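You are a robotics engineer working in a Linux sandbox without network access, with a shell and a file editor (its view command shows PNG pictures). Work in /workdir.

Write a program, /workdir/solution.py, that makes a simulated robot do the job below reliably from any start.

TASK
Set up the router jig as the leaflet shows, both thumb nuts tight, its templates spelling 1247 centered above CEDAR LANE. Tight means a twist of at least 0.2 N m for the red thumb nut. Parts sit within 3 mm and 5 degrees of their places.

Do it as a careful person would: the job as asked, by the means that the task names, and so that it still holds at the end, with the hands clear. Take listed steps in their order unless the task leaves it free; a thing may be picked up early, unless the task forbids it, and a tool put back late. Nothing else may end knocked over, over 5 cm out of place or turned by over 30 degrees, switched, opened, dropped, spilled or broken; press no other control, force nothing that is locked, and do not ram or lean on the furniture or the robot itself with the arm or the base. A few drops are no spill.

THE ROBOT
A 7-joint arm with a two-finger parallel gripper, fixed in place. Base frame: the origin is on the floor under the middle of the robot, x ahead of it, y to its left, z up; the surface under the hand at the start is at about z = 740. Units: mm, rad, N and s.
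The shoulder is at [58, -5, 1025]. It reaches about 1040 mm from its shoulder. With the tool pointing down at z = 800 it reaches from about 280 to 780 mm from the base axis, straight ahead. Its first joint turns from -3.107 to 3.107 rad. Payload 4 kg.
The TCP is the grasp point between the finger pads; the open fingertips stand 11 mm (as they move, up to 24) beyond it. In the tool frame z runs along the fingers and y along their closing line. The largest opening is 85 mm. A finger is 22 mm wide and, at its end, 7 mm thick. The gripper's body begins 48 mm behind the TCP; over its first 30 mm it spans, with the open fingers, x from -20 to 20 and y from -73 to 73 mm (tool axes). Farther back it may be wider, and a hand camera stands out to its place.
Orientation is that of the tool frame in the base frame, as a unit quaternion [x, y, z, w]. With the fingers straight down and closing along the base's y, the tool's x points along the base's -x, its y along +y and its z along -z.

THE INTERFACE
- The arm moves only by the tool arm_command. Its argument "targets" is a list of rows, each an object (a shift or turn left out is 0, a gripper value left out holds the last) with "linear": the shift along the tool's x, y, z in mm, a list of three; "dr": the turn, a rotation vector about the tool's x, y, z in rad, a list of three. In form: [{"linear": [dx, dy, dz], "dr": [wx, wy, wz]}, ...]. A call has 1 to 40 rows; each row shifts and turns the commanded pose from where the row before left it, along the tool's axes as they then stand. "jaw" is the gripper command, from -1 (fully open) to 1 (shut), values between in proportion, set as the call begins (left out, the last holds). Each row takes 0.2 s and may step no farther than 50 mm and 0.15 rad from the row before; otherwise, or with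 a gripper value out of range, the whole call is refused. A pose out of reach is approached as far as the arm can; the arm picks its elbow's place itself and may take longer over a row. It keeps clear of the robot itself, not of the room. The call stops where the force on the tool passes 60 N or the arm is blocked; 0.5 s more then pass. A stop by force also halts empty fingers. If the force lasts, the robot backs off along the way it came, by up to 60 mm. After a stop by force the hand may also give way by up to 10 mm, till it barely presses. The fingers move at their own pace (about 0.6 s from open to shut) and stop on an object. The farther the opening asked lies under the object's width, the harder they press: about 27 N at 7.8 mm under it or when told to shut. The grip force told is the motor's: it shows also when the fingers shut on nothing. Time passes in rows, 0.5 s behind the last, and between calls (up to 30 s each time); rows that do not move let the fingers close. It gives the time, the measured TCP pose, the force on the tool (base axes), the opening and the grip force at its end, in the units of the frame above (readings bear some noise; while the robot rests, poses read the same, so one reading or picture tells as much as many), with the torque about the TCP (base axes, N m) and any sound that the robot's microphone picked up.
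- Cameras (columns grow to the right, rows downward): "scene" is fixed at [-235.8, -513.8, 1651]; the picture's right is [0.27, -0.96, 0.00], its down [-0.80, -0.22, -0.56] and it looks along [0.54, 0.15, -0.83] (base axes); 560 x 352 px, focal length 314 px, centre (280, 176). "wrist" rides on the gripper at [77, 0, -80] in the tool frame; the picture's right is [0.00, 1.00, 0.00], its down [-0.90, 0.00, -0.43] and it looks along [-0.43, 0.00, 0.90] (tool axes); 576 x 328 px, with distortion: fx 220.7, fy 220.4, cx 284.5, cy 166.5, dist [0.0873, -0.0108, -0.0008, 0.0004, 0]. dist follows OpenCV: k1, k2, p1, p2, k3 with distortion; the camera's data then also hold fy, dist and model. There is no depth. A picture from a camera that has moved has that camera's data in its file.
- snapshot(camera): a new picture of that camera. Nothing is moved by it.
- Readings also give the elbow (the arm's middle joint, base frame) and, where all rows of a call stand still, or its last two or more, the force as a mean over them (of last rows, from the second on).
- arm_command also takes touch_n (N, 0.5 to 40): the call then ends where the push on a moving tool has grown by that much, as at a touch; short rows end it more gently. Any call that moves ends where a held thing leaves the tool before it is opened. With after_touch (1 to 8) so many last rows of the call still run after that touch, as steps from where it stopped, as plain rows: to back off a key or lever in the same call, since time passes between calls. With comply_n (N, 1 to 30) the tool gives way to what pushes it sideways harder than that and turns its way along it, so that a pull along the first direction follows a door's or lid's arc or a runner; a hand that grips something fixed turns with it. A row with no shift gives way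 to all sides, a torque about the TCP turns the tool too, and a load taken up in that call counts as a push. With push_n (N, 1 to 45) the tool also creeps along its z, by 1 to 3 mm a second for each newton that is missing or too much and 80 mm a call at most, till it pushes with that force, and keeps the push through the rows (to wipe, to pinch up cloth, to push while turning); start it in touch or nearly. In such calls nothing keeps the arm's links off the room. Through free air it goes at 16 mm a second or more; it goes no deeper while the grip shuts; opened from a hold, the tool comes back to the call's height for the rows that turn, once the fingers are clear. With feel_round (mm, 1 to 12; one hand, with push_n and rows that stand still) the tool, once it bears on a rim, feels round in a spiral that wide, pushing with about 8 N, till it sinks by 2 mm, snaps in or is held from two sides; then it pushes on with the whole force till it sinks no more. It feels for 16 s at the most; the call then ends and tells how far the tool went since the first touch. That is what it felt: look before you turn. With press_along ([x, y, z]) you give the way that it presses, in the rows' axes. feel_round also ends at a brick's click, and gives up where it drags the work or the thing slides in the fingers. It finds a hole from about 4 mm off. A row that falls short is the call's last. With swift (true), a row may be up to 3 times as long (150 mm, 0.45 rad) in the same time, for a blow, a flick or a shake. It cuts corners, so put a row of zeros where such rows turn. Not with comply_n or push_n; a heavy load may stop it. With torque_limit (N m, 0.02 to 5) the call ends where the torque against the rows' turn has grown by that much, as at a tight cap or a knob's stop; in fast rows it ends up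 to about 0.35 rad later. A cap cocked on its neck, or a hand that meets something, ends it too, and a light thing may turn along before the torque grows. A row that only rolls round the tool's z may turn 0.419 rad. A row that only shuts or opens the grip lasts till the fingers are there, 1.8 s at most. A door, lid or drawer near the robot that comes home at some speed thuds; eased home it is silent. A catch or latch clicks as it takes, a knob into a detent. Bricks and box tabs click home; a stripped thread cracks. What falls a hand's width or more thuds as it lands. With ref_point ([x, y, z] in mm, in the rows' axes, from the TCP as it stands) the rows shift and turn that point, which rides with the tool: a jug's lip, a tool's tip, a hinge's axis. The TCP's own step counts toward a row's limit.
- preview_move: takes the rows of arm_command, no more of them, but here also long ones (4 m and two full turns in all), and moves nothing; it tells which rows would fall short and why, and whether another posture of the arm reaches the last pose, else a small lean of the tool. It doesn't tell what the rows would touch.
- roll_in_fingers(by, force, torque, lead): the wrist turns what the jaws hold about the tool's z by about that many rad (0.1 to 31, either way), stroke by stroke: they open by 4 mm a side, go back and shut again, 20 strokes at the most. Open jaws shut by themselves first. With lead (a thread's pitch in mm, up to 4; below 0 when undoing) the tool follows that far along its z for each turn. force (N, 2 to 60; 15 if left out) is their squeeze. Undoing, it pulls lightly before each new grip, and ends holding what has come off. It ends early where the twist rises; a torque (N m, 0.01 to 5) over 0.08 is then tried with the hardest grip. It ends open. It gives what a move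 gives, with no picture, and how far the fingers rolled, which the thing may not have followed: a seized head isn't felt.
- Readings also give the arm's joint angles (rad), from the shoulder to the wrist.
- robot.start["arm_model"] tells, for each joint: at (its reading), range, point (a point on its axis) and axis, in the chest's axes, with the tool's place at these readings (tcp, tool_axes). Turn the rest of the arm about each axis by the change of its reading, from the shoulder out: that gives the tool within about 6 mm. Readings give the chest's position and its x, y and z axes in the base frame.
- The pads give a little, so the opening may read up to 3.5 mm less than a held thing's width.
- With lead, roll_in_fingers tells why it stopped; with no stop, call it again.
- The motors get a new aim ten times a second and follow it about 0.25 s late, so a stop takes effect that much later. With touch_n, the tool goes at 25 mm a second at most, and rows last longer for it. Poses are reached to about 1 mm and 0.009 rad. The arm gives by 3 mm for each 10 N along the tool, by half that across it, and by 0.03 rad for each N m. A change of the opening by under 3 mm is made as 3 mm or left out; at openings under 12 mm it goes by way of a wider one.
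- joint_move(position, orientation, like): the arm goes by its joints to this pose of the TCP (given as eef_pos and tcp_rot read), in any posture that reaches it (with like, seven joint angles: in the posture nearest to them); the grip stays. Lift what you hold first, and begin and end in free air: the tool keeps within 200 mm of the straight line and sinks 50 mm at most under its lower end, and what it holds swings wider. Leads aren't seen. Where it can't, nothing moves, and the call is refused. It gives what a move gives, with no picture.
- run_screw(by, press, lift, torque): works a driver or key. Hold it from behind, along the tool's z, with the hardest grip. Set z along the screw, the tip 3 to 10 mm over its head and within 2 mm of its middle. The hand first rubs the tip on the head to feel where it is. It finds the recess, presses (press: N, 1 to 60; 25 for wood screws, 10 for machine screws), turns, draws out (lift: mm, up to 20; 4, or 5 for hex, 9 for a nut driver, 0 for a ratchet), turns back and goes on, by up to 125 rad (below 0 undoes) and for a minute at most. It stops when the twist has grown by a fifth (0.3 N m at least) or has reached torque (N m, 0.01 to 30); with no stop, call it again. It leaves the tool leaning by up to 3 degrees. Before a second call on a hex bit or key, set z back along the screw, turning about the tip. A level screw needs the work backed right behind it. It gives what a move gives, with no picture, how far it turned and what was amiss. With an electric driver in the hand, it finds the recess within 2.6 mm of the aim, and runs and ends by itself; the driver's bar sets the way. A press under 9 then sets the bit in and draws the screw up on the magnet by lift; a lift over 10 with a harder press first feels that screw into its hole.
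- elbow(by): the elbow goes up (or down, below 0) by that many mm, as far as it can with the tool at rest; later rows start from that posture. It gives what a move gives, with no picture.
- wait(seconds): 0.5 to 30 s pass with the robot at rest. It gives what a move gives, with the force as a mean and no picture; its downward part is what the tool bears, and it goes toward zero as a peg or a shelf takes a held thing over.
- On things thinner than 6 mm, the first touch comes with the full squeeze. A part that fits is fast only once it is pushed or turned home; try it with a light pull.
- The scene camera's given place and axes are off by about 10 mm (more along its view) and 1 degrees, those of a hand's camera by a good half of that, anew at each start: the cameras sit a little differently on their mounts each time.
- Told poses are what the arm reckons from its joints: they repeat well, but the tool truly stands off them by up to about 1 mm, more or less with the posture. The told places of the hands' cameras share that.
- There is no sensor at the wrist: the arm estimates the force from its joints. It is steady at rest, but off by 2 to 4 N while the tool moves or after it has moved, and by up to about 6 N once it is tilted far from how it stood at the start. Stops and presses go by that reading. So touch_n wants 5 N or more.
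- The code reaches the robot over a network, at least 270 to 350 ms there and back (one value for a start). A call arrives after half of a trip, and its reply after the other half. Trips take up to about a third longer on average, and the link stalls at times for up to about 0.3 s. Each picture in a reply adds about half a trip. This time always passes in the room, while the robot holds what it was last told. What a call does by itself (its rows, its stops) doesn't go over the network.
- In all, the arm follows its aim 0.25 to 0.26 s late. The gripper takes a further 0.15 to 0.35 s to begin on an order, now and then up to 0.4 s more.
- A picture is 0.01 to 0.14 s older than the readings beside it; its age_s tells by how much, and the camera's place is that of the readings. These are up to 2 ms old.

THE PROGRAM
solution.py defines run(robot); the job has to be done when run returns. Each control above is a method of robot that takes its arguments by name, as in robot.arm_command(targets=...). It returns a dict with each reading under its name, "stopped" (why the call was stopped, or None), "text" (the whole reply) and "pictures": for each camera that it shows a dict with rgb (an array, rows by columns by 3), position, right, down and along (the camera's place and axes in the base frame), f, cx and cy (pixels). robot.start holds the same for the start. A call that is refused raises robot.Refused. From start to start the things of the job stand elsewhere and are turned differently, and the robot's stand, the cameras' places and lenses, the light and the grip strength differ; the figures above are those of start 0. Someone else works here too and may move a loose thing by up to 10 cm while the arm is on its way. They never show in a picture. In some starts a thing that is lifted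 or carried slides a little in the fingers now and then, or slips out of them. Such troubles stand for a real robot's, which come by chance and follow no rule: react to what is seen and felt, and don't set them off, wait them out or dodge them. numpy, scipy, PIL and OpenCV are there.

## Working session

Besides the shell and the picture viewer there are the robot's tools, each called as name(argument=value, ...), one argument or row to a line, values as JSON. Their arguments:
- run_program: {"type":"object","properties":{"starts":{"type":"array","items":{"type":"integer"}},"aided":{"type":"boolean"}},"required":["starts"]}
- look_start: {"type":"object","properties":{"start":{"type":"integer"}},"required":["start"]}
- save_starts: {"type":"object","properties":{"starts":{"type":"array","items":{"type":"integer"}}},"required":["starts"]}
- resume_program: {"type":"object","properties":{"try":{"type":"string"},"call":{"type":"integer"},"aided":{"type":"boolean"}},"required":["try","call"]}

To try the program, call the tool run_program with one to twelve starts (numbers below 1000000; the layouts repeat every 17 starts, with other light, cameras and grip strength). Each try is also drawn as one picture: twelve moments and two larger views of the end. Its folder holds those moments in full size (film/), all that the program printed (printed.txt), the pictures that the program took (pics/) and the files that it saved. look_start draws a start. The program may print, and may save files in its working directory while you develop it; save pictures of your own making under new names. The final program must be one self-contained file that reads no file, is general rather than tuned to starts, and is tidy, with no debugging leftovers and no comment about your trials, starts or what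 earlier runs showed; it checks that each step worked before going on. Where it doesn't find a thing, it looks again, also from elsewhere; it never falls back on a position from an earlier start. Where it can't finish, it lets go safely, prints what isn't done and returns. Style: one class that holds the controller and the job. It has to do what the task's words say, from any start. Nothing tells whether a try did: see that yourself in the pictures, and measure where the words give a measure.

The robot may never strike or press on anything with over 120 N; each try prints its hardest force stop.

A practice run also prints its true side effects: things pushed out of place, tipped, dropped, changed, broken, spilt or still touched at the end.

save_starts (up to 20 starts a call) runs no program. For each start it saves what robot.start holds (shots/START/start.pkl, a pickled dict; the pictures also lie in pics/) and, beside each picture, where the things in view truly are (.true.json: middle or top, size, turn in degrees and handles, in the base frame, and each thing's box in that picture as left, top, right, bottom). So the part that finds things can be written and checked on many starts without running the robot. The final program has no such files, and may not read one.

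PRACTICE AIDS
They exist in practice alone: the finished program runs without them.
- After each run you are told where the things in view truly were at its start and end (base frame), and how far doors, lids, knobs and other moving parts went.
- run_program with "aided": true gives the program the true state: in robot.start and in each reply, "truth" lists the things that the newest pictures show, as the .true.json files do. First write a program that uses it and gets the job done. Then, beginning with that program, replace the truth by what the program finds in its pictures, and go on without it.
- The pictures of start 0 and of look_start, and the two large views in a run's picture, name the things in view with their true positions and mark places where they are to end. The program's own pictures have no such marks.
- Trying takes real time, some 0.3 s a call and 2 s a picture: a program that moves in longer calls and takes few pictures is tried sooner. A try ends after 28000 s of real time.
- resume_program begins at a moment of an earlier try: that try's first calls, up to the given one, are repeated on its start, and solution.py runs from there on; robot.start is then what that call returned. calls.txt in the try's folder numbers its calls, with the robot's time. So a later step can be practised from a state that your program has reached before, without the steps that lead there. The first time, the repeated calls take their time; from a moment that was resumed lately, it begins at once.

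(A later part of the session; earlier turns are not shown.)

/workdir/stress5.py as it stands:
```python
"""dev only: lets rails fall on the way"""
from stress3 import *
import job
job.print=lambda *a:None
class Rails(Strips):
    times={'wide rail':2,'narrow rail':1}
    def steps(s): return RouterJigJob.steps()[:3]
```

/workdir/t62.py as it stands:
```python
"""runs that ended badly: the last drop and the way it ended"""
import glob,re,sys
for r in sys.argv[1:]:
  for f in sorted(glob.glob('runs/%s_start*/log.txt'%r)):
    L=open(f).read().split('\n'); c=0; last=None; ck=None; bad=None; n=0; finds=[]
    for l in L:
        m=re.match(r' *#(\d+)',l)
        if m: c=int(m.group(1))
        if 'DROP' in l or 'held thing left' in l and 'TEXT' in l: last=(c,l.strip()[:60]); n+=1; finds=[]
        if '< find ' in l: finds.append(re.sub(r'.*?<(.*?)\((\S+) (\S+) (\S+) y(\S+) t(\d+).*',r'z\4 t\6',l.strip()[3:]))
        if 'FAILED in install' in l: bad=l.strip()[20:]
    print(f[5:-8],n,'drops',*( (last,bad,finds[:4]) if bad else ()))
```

run_program(
  starts=[333,334,335,336,337,338,339,383,384,385,386,392],
)

```text
start 333: the program ran to its end; ended at 648 s after 148 calls; force stops 0; side effects: none; picture: runs/046_start333/film.png
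truly, at the start (base frame, mm): router jig bed middle [432.0, -393.0, 775.0], turned -135.0 degrees; narrow pin rail middle [279.0, -218.0, 764.0], turned -137.0 degrees; wide pin rail middle [314.0, -256.0, 764.0], turned -137.0 degrees; narrow pin rail middle [348.0, -293.0, 764.0], turned -137.0 degrees; clamp bar middle [774.0, -191.0, 752.0], turned -100.0 degrees; clamp bar middle [260.0, -693.0, 753.0], turned 156.0 degrees; number one template middle [617.0, -76.0, 753.0], turned -135.0 degrees; number two template middle [174.0, -539.0, 753.0], turned 126.0 degrees; number four template middle [473.0, -23.0, 750.0], turned 160.0 degrees; number seven template middle [73.0, -620.0, 753.0], turned -135.0 degrees; letter c template middle [57.0, -520.0, 753.0], turned -135.0 degrees; letter e template middle [613.0, 73.0, 751.0], turned 124.0 degrees; letter d template middle [216.0, -594.0, 753.0], turned -135.0 degrees; letter a template middle [634.0, -177.0, 753.0], turned -135.0 degrees; letter r template middle [100.0, -477.0, 753.0], turned -135.0 degrees; letter l template middle [559.0, -18.0, 753.0], turned -135.0 degrees
truly, at the end (base frame, mm): router jig bed middle [432.0, -393.0, 775.0], turned -135.0 degrees; narrow pin rail middle [279.0, -218.0, 764.0], turned -137.0 degrees; wide pin rail middle [460.0, -427.0, 794.0], turned -135.0 degrees; narrow pin rail middle [348.0, -293.0, 764.0], turned -137.0 degrees; clamp bar middle [774.0, -191.0, 752.0], turned -100.0 degrees; clamp bar middle [260.0, -693.0, 753.0], turned 156.0 degrees; number one template middle [617.0, -76.0, 753.0], turned -135.0 degrees; number two template middle [174.0, -539.0, 753.0], turned 126.0 degrees; number four template middle [473.0, -23.0, 750.0], turned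 160.0 degrees; number seven template middle [73.0, -620.0, 753.0], turned -135.0 degrees; letter c template middle [57.0, -520.0, 753.0], turned -135.0 degrees; letter e template middle [613.0, 73.0, 751.0], turned 124.0 degrees; letter d template middle [216.0, -594.0, 753.0], turned -135.0 degrees; letter a template middle [634.0, -177.0, 753.0], turned -135.0 degrees; letter r template middle [100.0, -477.0, 753.0], turned -135.0 degrees; letter l template middle [559.0, -18.0, 753.0], turned -135.0 degrees
STEPFAIL wide rail None it is nowhere to be seen

start 334: the program ran to its end; ended at 1203 s after 425 calls; force stops 0; side effects: none; picture: runs/046_start334/film.png
truly, at the start (base frame, mm): router jig bed middle [483.0, 78.0, 775.0], turned -90.0 degrees; narrow pin rail middle [248.0, 78.0, 764.0], turned -90.0 degrees; wide pin rail middle [299.0, 78.0, 764.0], turned -90.0 degrees; narrow pin rail middle [350.0, 78.0, 764.0], turned -90.0 degrees; clamp bar middle [578.0, 414.0, 751.0], turned -7.0 degrees; clamp bar middle [554.0, -282.0, 753.0], turned -179.0 degrees; number one template middle [390.0, 433.0, 753.0], turned -90.0 degrees; number two template middle [352.0, -218.0, 753.0], turned 167.0 degrees; number four template middle [281.0, 369.0, 753.0], turned 55.0 degrees; number seven template middle [398.0, -344.0, 753.0], turned -89.0 degrees; letter c template middle [316.0, -285.0, 753.0], turned -89.0 degrees; letter e template middle [274.0, 527.0, 753.0], turned -163.0 degrees; letter d template middle [480.0, -223.0, 753.0], turned -89.0 degrees; letter a template middle [518.0, 523.0, 753.0], turned 177.0 degrees; letter r template middle [285.0, -222.0, 753.0], turned 176.0 degrees; letter l template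 middle [308.0, 433.0, 753.0], turned -90.0 degrees
truly, at the end (base frame, mm): router jig bed middle [483.0, 78.0, 775.0], turned -90.0 degrees; narrow pin rail middle [229.0, 78.0, 764.0], turned -90.0 degrees; wide pin rail middle [360.0, 88.0, 756.0], turned -90.0 degrees; narrow pin rail middle [376.0, 76.0, 759.0], turned -90.0 degrees; clamp bar middle [578.0, 414.0, 751.0], turned -7.0 degrees; clamp bar middle [554.0, -282.0, 753.0], turned -179.0 degrees; number one template middle [390.0, 433.0, 753.0], turned -90.0 degrees; number two template middle [352.0, -218.0, 753.0], turned 167.0 degrees; number four template middle [281.0, 369.0, 753.0], turned 55.0 degrees; number seven template middle [398.0, -344.0, 753.0], turned -89.0 degrees; letter c template middle [316.0, -285.0, 753.0], turned -89.0 degrees; letter e template middle [274.0, 527.0, 753.0], turned -163.0 degrees; letter d template middle [480.0, -223.0, 753.0], turned -89.0 degrees; letter a template middle [518.0, 523.0, 753.0], turned 177.0 degrees; letter r template middle [285.0, -222.0, 753.0], turned 176.0 degrees; letter l template middle [308.0, 433.0, 753.0], turned -90.0 degrees
STEPFAIL wide rail None the fingers met something

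start 335: the program ran to its end; ended at 1136 s after 388 calls; force stops 0; side effects: none; picture: runs/046_start335/film.png
truly, at the start (base frame, mm): router jig bed middle [483.0, -22.0, 775.0], turned -90.0 degrees; narrow pin rail middle [258.0, -36.0, 764.0], turned -90.0 degrees; wide pin rail middle [308.0, -36.0, 764.0], turned -90.0 degrees; narrow pin rail middle [360.0, -36.0, 764.0], turned -90.0 degrees; clamp bar middle [560.0, 357.0, 753.0], turned -159.0 degrees; clamp bar middle [546.0, -377.0, 753.0], turned -180.0 degrees; number one template middle [390.0, 333.0, 753.0], turned -90.0 degrees; number two template middle [390.0, -317.0, 753.0], turned -90.0 degrees; number four template middle [304.0, 249.0, 753.0], turned -144.0 degrees; number seven template middle [390.0, -437.0, 753.0], turned -90.0 degrees; letter c template middle [308.0, -377.0, 753.0], turned -90.0 degrees; letter e template middle [308.0, 393.0, 753.0], turned -90.0 degrees; letter d template middle [473.0, -317.0, 753.0], turned -90.0 degrees; letter a template middle [473.0, 273.0, 753.0], turned -90.0 degrees; letter r template middle [291.0, -322.0, 753.0], turned 111.0 degrees; letter l template middle [308.0, 333.0, 753.0], turned -90.0 degrees
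truly, at the end (base frame, mm): router jig bed middle [483.0, -22.0, 775.0], turned -90.0 degrees; narrow pin rail middle [423.0, -21.0, 787.0], turned -90.0 degrees; wide pin rail middle [484.0, -22.0, 787.0], turned 90.0 degrees; narrow pin rail middle [542.0, -22.0, 787.0], turned 90.0 degrees; clamp bar middle [560.0, 357.0, 753.0], turned -159.0 degrees; clamp bar middle [546.0, -377.0, 753.0], turned -180.0 degrees; number one template middle [390.0, 333.0, 753.0], turned -90.0 degrees; number two template middle [390.0, -317.0, 753.0], turned -90.0 degrees; number four template middle [304.0, 249.0, 753.0], turned -144.0 degrees; number seven template middle [390.0, -437.0, 753.0], turned -90.0 degrees; letter c template middle [308.0, -377.0, 753.0], turned -90.0 degrees; letter e template middle [308.0, 393.0, 753.0], turned -90.0 degrees; letter d template middle [473.0, -317.0, 753.0], turned -90.0 degrees; letter a template middle [473.0, 273.0, 753.0], turned -90.0 degrees; letter r template middle [291.0, -322.0, 753.0], turned 111.0 degrees; letter l template middle [308.0, 333.0, 753.0], turned -90.0 degrees

start 336: the program ran to its end; ended at 594 s after 208 calls; force stops 0; side effects: none; picture: runs/046_start336/film.png
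truly, at the start (base frame, mm): router jig bed middle [432.0, -322.0, 775.0], turned -135.0 degrees; narrow pin rail middle [261.0, -168.0, 764.0], turned -133.0 degrees; wide pin rail middle [298.0, -203.0, 764.0], turned -133.0 degrees; narrow pin rail middle [335.0, -238.0, 764.0], turned -133.0 degrees; clamp bar middle [799.0, -35.0, 752.0], turned 109.0 degrees; clamp bar middle [226.0, -617.0, 753.0], turned 135.0 degrees; number one template middle [617.0, -5.0, 753.0], turned -135.0 degrees; number two template middle [158.0, -465.0, 753.0], turned -135.0 degrees; number four template middle [499.0, 0.0, 753.0], turned -83.0 degrees; number seven template middle [78.0, -558.0, 753.0], turned 101.0 degrees; letter c template middle [98.0, -431.0, 753.0], turned -54.0 degrees; letter e template middle [602.0, 95.0, 753.0], turned -135.0 degrees; letter d template middle [179.0, -554.0, 753.0], turned 141.0 degrees; letter a template middle [652.0, -151.0, 753.0], turned -60.0 degrees; letter r template middle [64.0, -362.0, 750.0], turned -25.0 degrees; letter l template middle [559.0, 53.0, 753.0], turned -135.0 degrees
truly, at the end (base frame, mm): router jig bed middle [432.0, -322.0, 775.0], turned -135.0 degrees; narrow pin rail middle [390.0, -280.0, 787.0], turned -135.0 degrees; wide pin rail middle [432.0, -322.0, 787.0], turned -135.0 degrees; narrow pin rail middle [475.0, -364.0, 787.0], turned -135.0 degrees; clamp bar middle [799.0, -35.0, 752.0], turned 109.0 degrees; clamp bar middle [226.0, -617.0, 753.0], turned 135.0 degrees; number one template middle [617.0, -5.0, 753.0], turned -135.0 degrees; number two template middle [158.0, -465.0, 753.0], turned -135.0 degrees; number four template middle [499.0, 0.0, 753.0], turned -83.0 degrees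; number seven template middle [78.0, -558.0, 753.0], turned 101.0 degrees; letter c template middle [98.0, -431.0, 753.0], turned -54.0 degrees; letter e template middle [602.0, 95.0, 753.0], turned -135.0 degrees; letter d template middle [179.0, -554.0, 753.0], turned 141.0 degrees; letter a template middle [652.0, -151.0, 753.0], turned -60.0 degrees; letter r template middle [64.0, -362.0, 750.0], turned -25.0 degrees; letter l template middle [559.0, 53.0, 753.0], turned -135.0 degrees

start 337: the program ran to its end; ended at 975 s after 384 calls; force stops 0; side effects: none; picture: runs/046_start337/film.png
truly, at the start (base frame, mm): router jig bed middle [467.0, -357.0, 775.0], turned -135.0 degrees; narrow pin rail middle [312.0, -179.0, 764.0], turned -134.0 degrees; wide pin rail middle [349.0, -215.0, 764.0], turned -134.0 degrees; narrow pin rail middle [385.0, -250.0, 764.0], turned -134.0 degrees; clamp bar middle [763.0, -151.0, 753.0], turned 135.0 degrees; clamp bar middle [222.0, -713.0, 753.0], turned -67.0 degrees; number one template middle [653.0, -40.0, 753.0], turned -135.0 degrees; number two template middle [193.0, -500.0, 753.0], turned -135.0 degrees; number four template middle [552.0, -25.0, 753.0], turned -135.0 degrees; number seven template middle [108.0, -585.0, 753.0], turned -135.0 degrees; letter c template middle [93.0, -484.0, 753.0], turned -135.0 degrees; letter e template middle [625.0, 86.0, 753.0], turned -129.0 degrees; letter d template middle [233.0, -564.0, 753.0], turned 89.0 degrees; letter a template middle [669.0, -142.0, 753.0], turned -135.0 degrees; letter r template middle [135.0, -442.0, 753.0], turned -135.0 degrees; letter l template middle [595.0, 18.0, 753.0], turned -135.0 degrees
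truly, at the end (base frame, mm): router jig bed middle [467.0, -357.0, 775.0], turned -135.0 degrees; narrow pin rail middle [399.0, -274.0, 747.0], turned -135.0 degrees; wide pin rail middle [467.0, -357.0, 787.0], turned -135.0 degrees; narrow pin rail middle [510.0, -400.0, 787.0], turned -135.0 degrees; clamp bar middle [763.0, -151.0, 753.0], turned 135.0 degrees; clamp bar middle [222.0, -713.0, 753.0], turned -67.0 degrees; number one template middle [653.0, -40.0, 753.0], turned -135.0 degrees; number two template middle [193.0, -500.0, 753.0], turned -135.0 degrees; number four template middle [552.0, -25.0, 753.0], turned -135.0 degrees; number seven template middle [108.0, -585.0, 753.0], turned -135.0 degrees; letter c template middle [93.0, -484.0, 753.0], turned -135.0 degrees; letter e template middle [625.0, 86.0, 753.0], turned -129.0 degrees; letter d template middle [233.0, -564.0, 753.0], turned 89.0 degrees; letter a template middle [669.0, -142.0, 753.0], turned -135.0 degrees; letter r template middle [135.0, -442.0, 753.0], turned -135.0 degrees; letter l template middle [595.0, 18.0, 753.0], turned -135.0 degrees
STEPFAIL narrow rail None a move was stopped: the arm fell short

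start 338: the program ran to its end; ended at 490 s after 177 calls; force stops 0; side effects: none; picture: runs/046_start338/film.png
truly, at the start (base frame, mm): router jig bed middle [467.0, -357.0, 775.0], turned -135.0 degrees; narrow pin rail middle [289.0, -204.0, 764.0], turned -133.0 degrees; wide pin rail middle [326.0, -239.0, 764.0], turned -133.0 degrees; narrow pin rail middle [364.0, -274.0, 764.0], turned -133.0 degrees; clamp bar middle [852.0, -101.0, 753.0], turned 149.0 degrees; clamp bar middle [238.0, -711.0, 753.0], turned -64.0 degrees; number one template middle [668.0, -38.0, 753.0], turned -133.0 degrees; number two template middle [311.0, -616.0, 753.0], turned -79.0 degrees; number four template middle [541.0, -6.0, 753.0], turned 166.0 degrees; number seven template middle [101.0, -587.0, 753.0], turned -134.0 degrees; letter c template middle [83.0, -487.0, 753.0], turned -134.0 degrees; letter e template middle [611.0, 108.0, 750.0], turned 56.0 degrees; letter d template middle [203.0, -603.0, 753.0], turned -24.0 degrees; letter a template middle [677.0, -152.0, 753.0], turned -54.0 degrees; letter r template middle [124.0, -444.0, 753.0], turned -134.0 degrees; letter l template middle [608.0, 18.0, 753.0], turned -133.0 degrees
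truly, at the end (base frame, mm): router jig bed middle [467.0, -357.0, 775.0], turned -135.0 degrees; narrow pin rail middle [426.0, -314.0, 787.0], turned -135.0 degrees; wide pin rail middle [467.0, -357.0, 787.0], turned -135.0 degrees; narrow pin rail middle [509.0, -399.0, 787.0], turned -135.0 degrees; clamp bar middle [852.0, -101.0, 753.0], turned 149.0 degrees; clamp bar middle [238.0, -711.0, 753.0], turned -64.0 degrees; number one template middle [668.0, -38.0, 753.0], turned -133.0 degrees; number two template middle [311.0, -616.0, 753.0], turned -79.0 degrees; number four template middle [541.0, -6.0, 753.0], turned 166.0 degrees; number seven template middle [101.0, -587.0, 753.0], turned -134.0 degrees; letter c template middle [83.0, -487.0, 753.0], turned -134.0 degrees; letter e template middle [611.0, 108.0, 750.0], turned 56.0 degrees; letter d template middle [203.0, -603.0, 753.0], turned -24.0 degrees; letter a template middle [677.0, -152.0, 753.0], turned -54.0 degrees; letter r template middle [124.0, -444.0, 753.0], turned -134.0 degrees; letter l template middle [608.0, 18.0, 753.0], turned -133.0 degrees

start 339: the program ran to its end; ended at 1489 s after 596 calls; force stops 0; side effects: none; picture: runs/046_start339/film.png
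truly, at the start (base frame, mm): router jig bed middle [538.0, -357.0, 775.0], turned -135.0 degrees; narrow pin rail middle [372.0, -191.0, 764.0], turned -135.0 degrees; wide pin rail middle [408.0, -227.0, 764.0], turned -135.0 degrees; narrow pin rail middle [510.0, -217.0, 762.0], turned -136.0 degrees; clamp bar middle [834.0, -151.0, 753.0], turned 135.0 degrees; clamp bar middle [369.0, -671.0, 749.0], turned 135.0 degrees; number one template middle [723.0, -40.0, 753.0], turned -135.0 degrees; number two template middle [264.0, -504.0, 753.0], turned -137.0 degrees; number four template middle [597.0, -44.0, 753.0], turned 46.0 degrees; number seven template middle [175.0, -609.0, 753.0], turned -138.0 degrees; letter c template middle [164.0, -486.0, 753.0], turned -137.0 degrees; letter e template middle [744.0, 89.0, 750.0], turned -148.0 degrees; letter d template middle [314.0, -586.0, 753.0], turned -64.0 degrees; letter a template middle [740.0, -142.0, 753.0], turned -135.0 degrees; letter r template middle [207.0, -445.0, 753.0], turned -137.0 degrees; letter l template middle [650.0, 69.0, 753.0], turned -117.0 degrees
truly, at the end (base frame, mm): router jig bed middle [539.0, -358.0, 775.0], turned -135.0 degrees; narrow pin rail middle [497.0, -315.0, 787.0], turned -135.0 degrees; wide pin rail middle [538.0, -358.0, 787.0], turned -135.0 degrees; narrow pin rail middle [581.0, -400.0, 787.0], turned 45.0 degrees; clamp bar middle [834.0, -151.0, 753.0], turned 135.0 degrees; clamp bar middle [369.0, -671.0, 749.0], turned 135.0 degrees; number one template middle [723.0, -40.0, 753.0], turned -135.0 degrees; number two template middle [264.0, -504.0, 753.0], turned -137.0 degrees; number four template middle [597.0, -44.0, 753.0], turned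 46.0 degrees; number seven template middle [175.0, -609.0, 753.0], turned -138.0 degrees; letter c template middle [164.0, -486.0, 753.0], turned -137.0 degrees; letter e template middle [744.0, 89.0, 750.0], turned -148.0 degrees; letter d template middle [314.0, -586.0, 753.0], turned -64.0 degrees; letter a template middle [740.0, -142.0, 753.0], turned -135.0 degrees; letter r template middle [207.0, -445.0, 753.0], turned -137.0 degrees; letter l template middle [650.0, 69.0, 753.0], turned -117.0 degrees

start 383: the program ran to its end; ended at 881 s after 324 calls; force stops 0; side effects: none; picture: runs/046_start383/film.png
truly, at the start (base frame, mm): router jig bed middle [326.0, -428.0, 775.0], turned -135.0 degrees; narrow pin rail middle [140.0, -270.0, 764.0], turned -134.0 degrees; wide pin rail middle [177.0, -305.0, 764.0], turned -134.0 degrees; narrow pin rail middle [214.0, -340.0, 764.0], turned -134.0 degrees; clamp bar middle [621.0, -221.0, 753.0], turned 135.0 degrees; clamp bar middle [174.0, -720.0, 752.0], turned 95.0 degrees; number one template middle [511.0, -111.0, 753.0], turned -135.0 degrees; number two template middle [51.0, -571.0, 753.0], turned -135.0 degrees; number four template middle [411.0, -96.0, 753.0], turned -135.0 degrees; number seven template middle [-33.0, -655.0, 753.0], turned -135.0 degrees; letter c template middle [-49.0, -555.0, 753.0], turned -135.0 degrees; letter e template middle [496.0, -11.0, 753.0], turned -135.0 degrees; letter d template middle [72.0, -788.0, 753.0], turned 41.0 degrees; letter a template middle [527.0, -212.0, 753.0], turned -135.0 degrees; letter r template middle [-31.0, -497.0, 753.0], turned 37.0 degrees; letter l template middle [417.0, -10.0, 751.0], turned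 -116.0 degrees
truly, at the end (base frame, mm): router jig bed middle [326.0, -428.0, 775.0], turned -135.0 degrees; narrow pin rail middle [283.0, -385.0, 787.0], turned -135.0 degrees; wide pin rail middle [325.0, -428.0, 787.0], turned -135.0 degrees; narrow pin rail middle [368.0, -470.0, 787.0], turned -135.0 degrees; clamp bar middle [621.0, -221.0, 753.0], turned 135.0 degrees; clamp bar middle [174.0, -720.0, 752.0], turned 95.0 degrees; number one template middle [511.0, -111.0, 753.0], turned -135.0 degrees; number two template middle [51.0, -571.0, 753.0], turned -135.0 degrees; number four template middle [411.0, -96.0, 753.0], turned -135.0 degrees; number seven template middle [-33.0, -655.0, 753.0], turned -135.0 degrees; letter c template middle [-49.0, -555.0, 753.0], turned -135.0 degrees; letter e template middle [496.0, -11.0, 753.0], turned -135.0 degrees; letter d template middle [72.0, -788.0, 753.0], turned 41.0 degrees; letter a template middle [527.0, -212.0, 753.0], turned -135.0 degrees; letter r template middle [-31.0, -497.0, 753.0], turned 37.0 degrees; letter l template middle [417.0, -10.0, 751.0], turned -116.0 degrees

start 384: the program ran to its end; ended at 1542 s after 595 calls; force stops 0; side effects: none; picture: runs/046_start384/film.png
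truly, at the start (base frame, mm): router jig bed middle [432.0, -393.0, 775.0], turned -135.0 degrees; narrow pin rail middle [279.0, -218.0, 764.0], turned -137.0 degrees; wide pin rail middle [314.0, -256.0, 764.0], turned -137.0 degrees; narrow pin rail middle [348.0, -293.0, 764.0], turned -137.0 degrees; clamp bar middle [774.0, -191.0, 752.0], turned -100.0 degrees; clamp bar middle [260.0, -693.0, 753.0], turned 156.0 degrees; number one template middle [617.0, -76.0, 753.0], turned -135.0 degrees; number two template middle [174.0, -539.0, 753.0], turned 126.0 degrees; number four template middle [473.0, -23.0, 750.0], turned 160.0 degrees; number seven template middle [73.0, -620.0, 753.0], turned -135.0 degrees; letter c template middle [57.0, -520.0, 753.0], turned -135.0 degrees; letter e template middle [613.0, 73.0, 751.0], turned 124.0 degrees; letter d template middle [216.0, -594.0, 753.0], turned -135.0 degrees; letter a template middle [634.0, -177.0, 753.0], turned -135.0 degrees; letter r template middle [100.0, -477.0, 753.0], turned -135.0 degrees; letter l template middle [559.0, -18.0, 753.0], turned -135.0 degrees
truly, at the end (base frame, mm): router jig bed middle [432.0, -392.0, 775.0], turned -135.0 degrees; narrow pin rail middle [359.0, -311.0, 747.0], turned -136.0 degrees; wide pin rail middle [432.0, -392.0, 787.0], turned -135.0 degrees; narrow pin rail middle [474.0, -435.0, 787.0], turned -135.0 degrees; clamp bar middle [774.0, -191.0, 752.0], turned -100.0 degrees; clamp bar middle [260.0, -693.0, 753.0], turned 156.0 degrees; number one template middle [617.0, -76.0, 753.0], turned -135.0 degrees; number two template middle [174.0, -539.0, 753.0], turned 126.0 degrees; number four template middle [473.0, -23.0, 750.0], turned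 160.0 degrees; number seven template middle [73.0, -620.0, 753.0], turned -135.0 degrees; letter c template middle [57.0, -520.0, 753.0], turned -135.0 degrees; letter e template middle [613.0, 73.0, 751.0], turned 124.0 degrees; letter d template middle [216.0, -594.0, 753.0], turned -135.0 degrees; letter a template middle [634.0, -177.0, 753.0], turned -135.0 degrees; letter r template middle [100.0, -477.0, 753.0], turned -135.0 degrees; letter l template middle [559.0, -18.0, 753.0], turned -135.0 degrees
STEPFAIL narrow rail None a move was stopped: the arm fell short

start 385: the program ran to its end; ended at 2969 s after 945 calls; force stops 0; side effects: none; picture: runs/046_start385/film.png
truly, at the start (base frame, mm): router jig bed middle [483.0, 78.0, 775.0], turned -90.0 degrees; narrow pin rail middle [248.0, 78.0, 764.0], turned -90.0 degrees; wide pin rail middle [299.0, 78.0, 764.0], turned -90.0 degrees; narrow pin rail middle [350.0, 78.0, 764.0], turned -90.0 degrees; clamp bar middle [578.0, 414.0, 751.0], turned -7.0 degrees; clamp bar middle [554.0, -282.0, 753.0], turned -179.0 degrees; number one template middle [390.0, 433.0, 753.0], turned -90.0 degrees; number two template middle [352.0, -218.0, 753.0], turned 167.0 degrees; number four template middle [281.0, 369.0, 753.0], turned 55.0 degrees; number seven template middle [398.0, -344.0, 753.0], turned -89.0 degrees; letter c template middle [316.0, -285.0, 753.0], turned -89.0 degrees; letter e template middle [274.0, 527.0, 753.0], turned -163.0 degrees; letter d template middle [480.0, -223.0, 753.0], turned -89.0 degrees; letter a template middle [518.0, 523.0, 753.0], turned 177.0 degrees; letter r template middle [285.0, -222.0, 753.0], turned 176.0 degrees; letter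 l template middle [308.0, 433.0, 753.0], turned -90.0 degrees
truly, at the end (base frame, mm): router jig bed middle [481.0, 71.0, 775.0], turned -90.0 degrees; narrow pin rail middle [248.0, 78.0, 764.0], turned -90.0 degrees; wide pin rail middle [300.0, 117.0, 764.0], turned 89.0 degrees; narrow pin rail middle [350.0, 78.0, 764.0], turned -90.0 degrees; clamp bar middle [578.0, 414.0, 751.0], turned -7.0 degrees; clamp bar middle [554.0, -282.0, 753.0], turned -179.0 degrees; number two template middle [352.0, -218.0, 753.0], turned 167.0 degrees; number four template middle [281.0, 369.0, 753.0], turned 55.0 degrees; number seven template middle [398.0, -344.0, 753.0], turned -89.0 degrees; letter c template middle [316.0, -285.0, 753.0], turned -89.0 degrees; letter e template middle [274.0, 527.0, 753.0], turned -163.0 degrees; letter d template middle [480.0, -223.0, 753.0], turned -89.0 degrees; letter r template middle [285.0, -222.0, 753.0], turned 176.0 degrees; letter l template middle [308.0, 433.0, 753.0], turned -90.0 degrees; letter a template middle [398.0, -284.0, 753.0], turned -89.0 degrees; letter n template middle [350.0, 497.0, 753.0], turned 180.0 degrees
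STEPFAIL wide rail None it does not go onto its pegs

start 386: the program ran to its end; ended at 764 s after 235 calls; force stops 0; side effects: none; picture: runs/046_start386/film.png
truly, at the start (base frame, mm): router jig bed middle [483.0, -22.0, 775.0], turned -90.0 degrees; narrow pin rail middle [258.0, -36.0, 764.0], turned -90.0 degrees; wide pin rail middle [308.0, -36.0, 764.0], turned -90.0 degrees; narrow pin rail middle [360.0, -36.0, 764.0], turned -90.0 degrees; clamp bar middle [560.0, 357.0, 753.0], turned -159.0 degrees; clamp bar middle [546.0, -377.0, 753.0], turned -180.0 degrees; number one template middle [390.0, 333.0, 753.0], turned -90.0 degrees; number two template middle [390.0, -317.0, 753.0], turned -90.0 degrees; number four template middle [304.0, 249.0, 753.0], turned -144.0 degrees; number seven template middle [390.0, -437.0, 753.0], turned -90.0 degrees; letter c template middle [308.0, -377.0, 753.0], turned -90.0 degrees; letter e template middle [308.0, 393.0, 753.0], turned -90.0 degrees; letter d template middle [473.0, -317.0, 753.0], turned -90.0 degrees; letter a template middle [473.0, 273.0, 753.0], turned -90.0 degrees; letter r template middle [291.0, -322.0, 753.0], turned 111.0 degrees; letter l template middle [308.0, 333.0, 753.0], turned -90.0 degrees
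truly, at the end (base frame, mm): router jig bed middle [483.0, -22.0, 775.0], turned -90.0 degrees; narrow pin rail middle [542.0, -21.0, 787.0], turned -90.0 degrees; wide pin rail middle [483.0, -21.0, 787.0], turned -90.0 degrees; narrow pin rail middle [423.0, -22.0, 787.0], turned -90.0 degrees; clamp bar middle [560.0, 357.0, 753.0], turned -159.0 degrees; clamp bar middle [546.0, -377.0, 753.0], turned -180.0 degrees; number one template middle [390.0, 333.0, 753.0], turned -90.0 degrees; number two template middle [390.0, -317.0, 753.0], turned -90.0 degrees; number four template middle [304.0, 249.0, 753.0], turned -144.0 degrees; number seven template middle [390.0, -437.0, 753.0], turned -90.0 degrees; letter c template middle [308.0, -377.0, 753.0], turned -90.0 degrees; letter e template middle [308.0, 393.0, 753.0], turned -90.0 degrees; letter d template middle [473.0, -317.0, 753.0], turned -90.0 degrees; letter a template middle [473.0, 273.0, 753.0], turned -90.0 degrees; letter r template middle [291.0, -322.0, 753.0], turned 111.0 degrees; letter l template middle [308.0, 333.0, 753.0], turned -90.0 degrees

start 392: the program ran to its end; ended at 1776 s after 616 calls; force stops 0; side effects: none; picture: runs/046_start392/film.png
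truly, at the start (base frame, mm): router jig bed middle [483.0, 78.0, 775.0], turned -90.0 degrees; narrow pin rail middle [258.0, 82.0, 764.0], turned -90.0 degrees; wide pin rail middle [309.0, 83.0, 764.0], turned -90.0 degrees; narrow pin rail middle [360.0, 83.0, 764.0], turned -90.0 degrees; clamp bar middle [554.0, 541.0, 752.0], turned -177.0 degrees; clamp bar middle [546.0, -288.0, 753.0], turned 178.0 degrees; number one template middle [390.0, 433.0, 753.0], turned -90.0 degrees; number two template middle [406.0, -222.0, 753.0], turned 97.0 degrees; number four template middle [308.0, 373.0, 753.0], turned -90.0 degrees; number seven template middle [503.0, -293.0, 753.0], turned -4.0 degrees; letter c template middle [299.0, -243.0, 753.0], turned -158.0 degrees; letter e template middle [289.0, 537.0, 751.0], turned -66.0 degrees; letter d template middle [475.0, -225.0, 753.0], turned -92.0 degrees; letter a template middle [473.0, 373.0, 753.0], turned -90.0 degrees; letter r template middle [381.0, -348.0, 753.0], turned -57.0 degrees; letter l template middle [308.0, 433.0, 753.0], turned -90.0 degrees
truly, at the end (base frame, mm): router jig bed middle [483.0, 78.0, 775.0], turned -90.0 degrees; narrow pin rail middle [379.0, 78.0, 747.0], turned -90.0 degrees; wide pin rail middle [482.0, 79.0, 787.0], turned -90.0 degrees; narrow pin rail middle [543.0, 79.0, 787.0], turned -90.0 degrees; clamp bar middle [554.0, 541.0, 752.0], turned -177.0 degrees; clamp bar middle [546.0, -288.0, 753.0], turned 178.0 degrees; number one template middle [390.0, 433.0, 753.0], turned -90.0 degrees; number two template middle [406.0, -222.0, 753.0], turned 97.0 degrees; number four template middle [308.0, 373.0, 753.0], turned -90.0 degrees; number seven template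 middle [503.0, -293.0, 753.0], turned -4.0 degrees; letter c template middle [299.0, -243.0, 753.0], turned -158.0 degrees; letter e template middle [289.0, 537.0, 751.0], turned -66.0 degrees; letter d template middle [475.0, -225.0, 753.0], turned -92.0 degrees; letter a template middle [473.0, 373.0, 753.0], turned -90.0 degrees; letter r template middle [381.0, -348.0, 753.0], turned -57.0 degrees; letter l template middle [308.0, 433.0, 753.0], turned -90.0 degrees
STEPFAIL narrow rail None the fingers met something
```

```bash
cd /workdir; ls; wc -l src/*.py job.py final_034.py; cat solution.py | head -30
```

```text
__pycache__
an.py
cal1.pkl
cal1.py
cal2.py
cases
cases.py
chk.py
dev.py
dev_stub.py
e1.py
e2.py
e3.py
ed.py
final_034.py
geo.py
glyphs.pkl
harness.py
job.py
job_v1.py
job_v2.py
job_v3.py
job_v4.py
lg.sh
lv.sh
m1.py
m2.py
m3.py
m4.py
many.py
mk.sh
mkset.py
p1.py
p2.py
p3.py
p4.py
pics
res.sh
runs
sc.py
sheet.py
shots
show.py
sm.sh
solution.py
src
src_v1
src_v2
src_v3
src_v4
src_v5
start0
stress.py
stress2.py
stress3.py
stress4.py
stress5.py
sv.py
t1.py
t10.py
t11.py
t12.py
t13.py
t14.py
t15.py
t16.py
t17.py
t18.py
t19.py
t2.py
t20.py
t21.py
t22.py
t23.py
t24.py
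t25.py
t26.py
t27.py
t28.py
t29.py
t3.py
t30.py
t31.py
t32.py
t33.py
t34.py
t35.py
t36.py
t37.py
t38.py
t39.py
t4.py
t40.py
t41.py
t42.py
t43.py
t44.py
t45.py
t46.py
t47.py
t48.py
t49.py
t5.py
t50.py
t51.py
t52.py
t53.py
t54.py
t55.py
t56.py
t57.py
t58.py
t59.py
t6.py
t60.py
t61.py
t62.py
t63.py
t7.py
t8.py
t9.py
tl.py
v
   476 src/a_head.py
    24 src/b_init.py
   418 src/c_vision.py
   272 src/d_move.py
   396 src/e_job.py
     4 src/z_run.py
  1590 job.py
  1569 final_034.py
  4749 total
import sys; sys.path.insert(0,'/workdir')
from stress5 import *
def run(robot):
    Rails(robot).work()
```

```bash
cd /workdir; python3 t62.py 046 2>&1 | head -80; cat lv.sh; cat sm.sh; cat many.py
```

```text
046_start333 2 drops (79, 'DROP wide rail None (0.11 0.51 61.11 yaw -0.01 pitch 1.05 ro') it is nowhere to be seen ['z761.62 t28']
046_start334 3 drops (360, 'TEXT stopped in row 4: the held thing left the tool; the com') the fingers met something ['z757.33 t26', 'z759.98 t0', 'z757.50 t25']
046_start335 4 drops
046_start336 3 drops
046_start337 4 drops (135, 'DROP narrow rail None (-7.31 -103.50 58.54 yaw 0.13 pitch -0') a move was stopped: the arm fell short ['z749.70 t103', 'z747.20 t96', 'z747.42 t96', 'z747.03 t97']
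046_start338 3 drops
046_start339 4 drops
046_start383 4 drops
046_start384 4 drops (320, 'DROP narrow rail None (-4.46 -97.01 58.51 yaw 179.44 pitch 0') a move was stopped: the arm fell short ['z747.73 t81', 'z747.79 t86', 'z747.63 t85', 'z747.25 t88']
046_start385 2 drops (79, 'DROP wide rail None (0.00 -0.00 55.32 yaw 180.00 pitch 0.00 ') it does not go onto its pegs ['z804.27 t4', 'z764.75 t0', 'z764.49 t0', 'z762.86 t0']
046_start386 4 drops
046_start392 4 drops (219, 'DROP narrow rail None (-4.65 -80.41 57.56 yaw -179.92 pitch ') the fingers met something ['z759.13 t18', 'z747.93 t27', 'z752.76 t86', 'z751.28 t0']
#!/bin/sh
# lv.sh RUN FROM TO [width]: log between two call numbers, terse
awk -v a=$2 -v b=$3 '/^ *#[0-9]+ /{c=substr($1,2)+0} c>=a && c<=b' /workdir/runs/$1/log.txt | sed -E "s/^ *//; s/shares=/s/; s/ target=.*//; s/ q3 .*//; s/ T\[[^]]*\]//; s/arm_command/ac/; s/; the commanded pose is now the measured one//; s/'//g" | grep -v -E "^(< note|> note|> measure|< measure|> locate|#[0-9]+ snap|> settle|< settle|> find|> plan|> pick|> approach|> line_up|> check_grip|> insert|> install|CHECKPOINT|> lower|> release|> turn_nut|FAILED in (update|locate|approach|line_up|check_grip))" | cut -c1-${4:-150}
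#!/bin/sh
# sm.sh NNN : one-line summary + failures of each run in the batch
cd /workdir/runs
for d in $1_start*; do n=${d#*start}
echo "== $d L$((n%17)) $(grep CHECKPOINT $d/log.txt | tail -1 | cut -d' ' -f2,5,7) sim $(tail -1 $d/calls.txt | cut -d' ' -f2) feel $(grep -c '> feel_round' $d/log.txt) aside $(grep -c '> set_aside' $d/log.txt) around $(grep -c '> look_around' $d/log.txt): $(tail -1 $d/printed.txt | cut -c1-150)"
awk '/CHECKPOINT.*install/{cur=$4" "$5; ck=$2} /^ *#[0-9]/{c=$1} /FAILED/{sub(/^ */,""); sub(/FAILED in [a-z_]* : /,""); k=c; if(k!=last) print "    ck" ck, cur, c, $0; last=k}' $d/log.txt | head -${2:-8}
done
"""dev only: goes on from one of several earlier moments, told apart by the tool's place"""
from harness import *
import re,glob
def go(robot,cases):
    p=np.array(robot.start['eef_pos'])
    for a in cases.split():
        r,n=a.split(':'); name='%s_start%s'%tuple(r.split('_')); n=int(n)
        line=open('/workdir/runs/%s/log.txt'%name).read().split('#%d '%n)[1].split('\n')[0]
        if norm(np.array(eval(re.search(r'-> (\[.*?\])',line).group(1)))-p)<2: break
    else: raise Exception('no such case')
    j=Dev.resume(robot,name,n); j.troubles=(Failed,robot.Refused,np.linalg.LinAlgError); j.log('CASE',a)
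    todo=[s for s in j.steps() if not any(gap(p.pose,j.jig@s.place)<8 and p.kind==s.kind for p in j.placed) and (not j.held or s.kind==j.held.kind)]
    import builtins; job.print=lambda *a:None
    try: j.install(todo[0]); print('done',todo[0].name)
    except Exception as e: traceback.print_exc(file=j.out); print('FAILED',repr(e))
    j.checkpoint('end')
```

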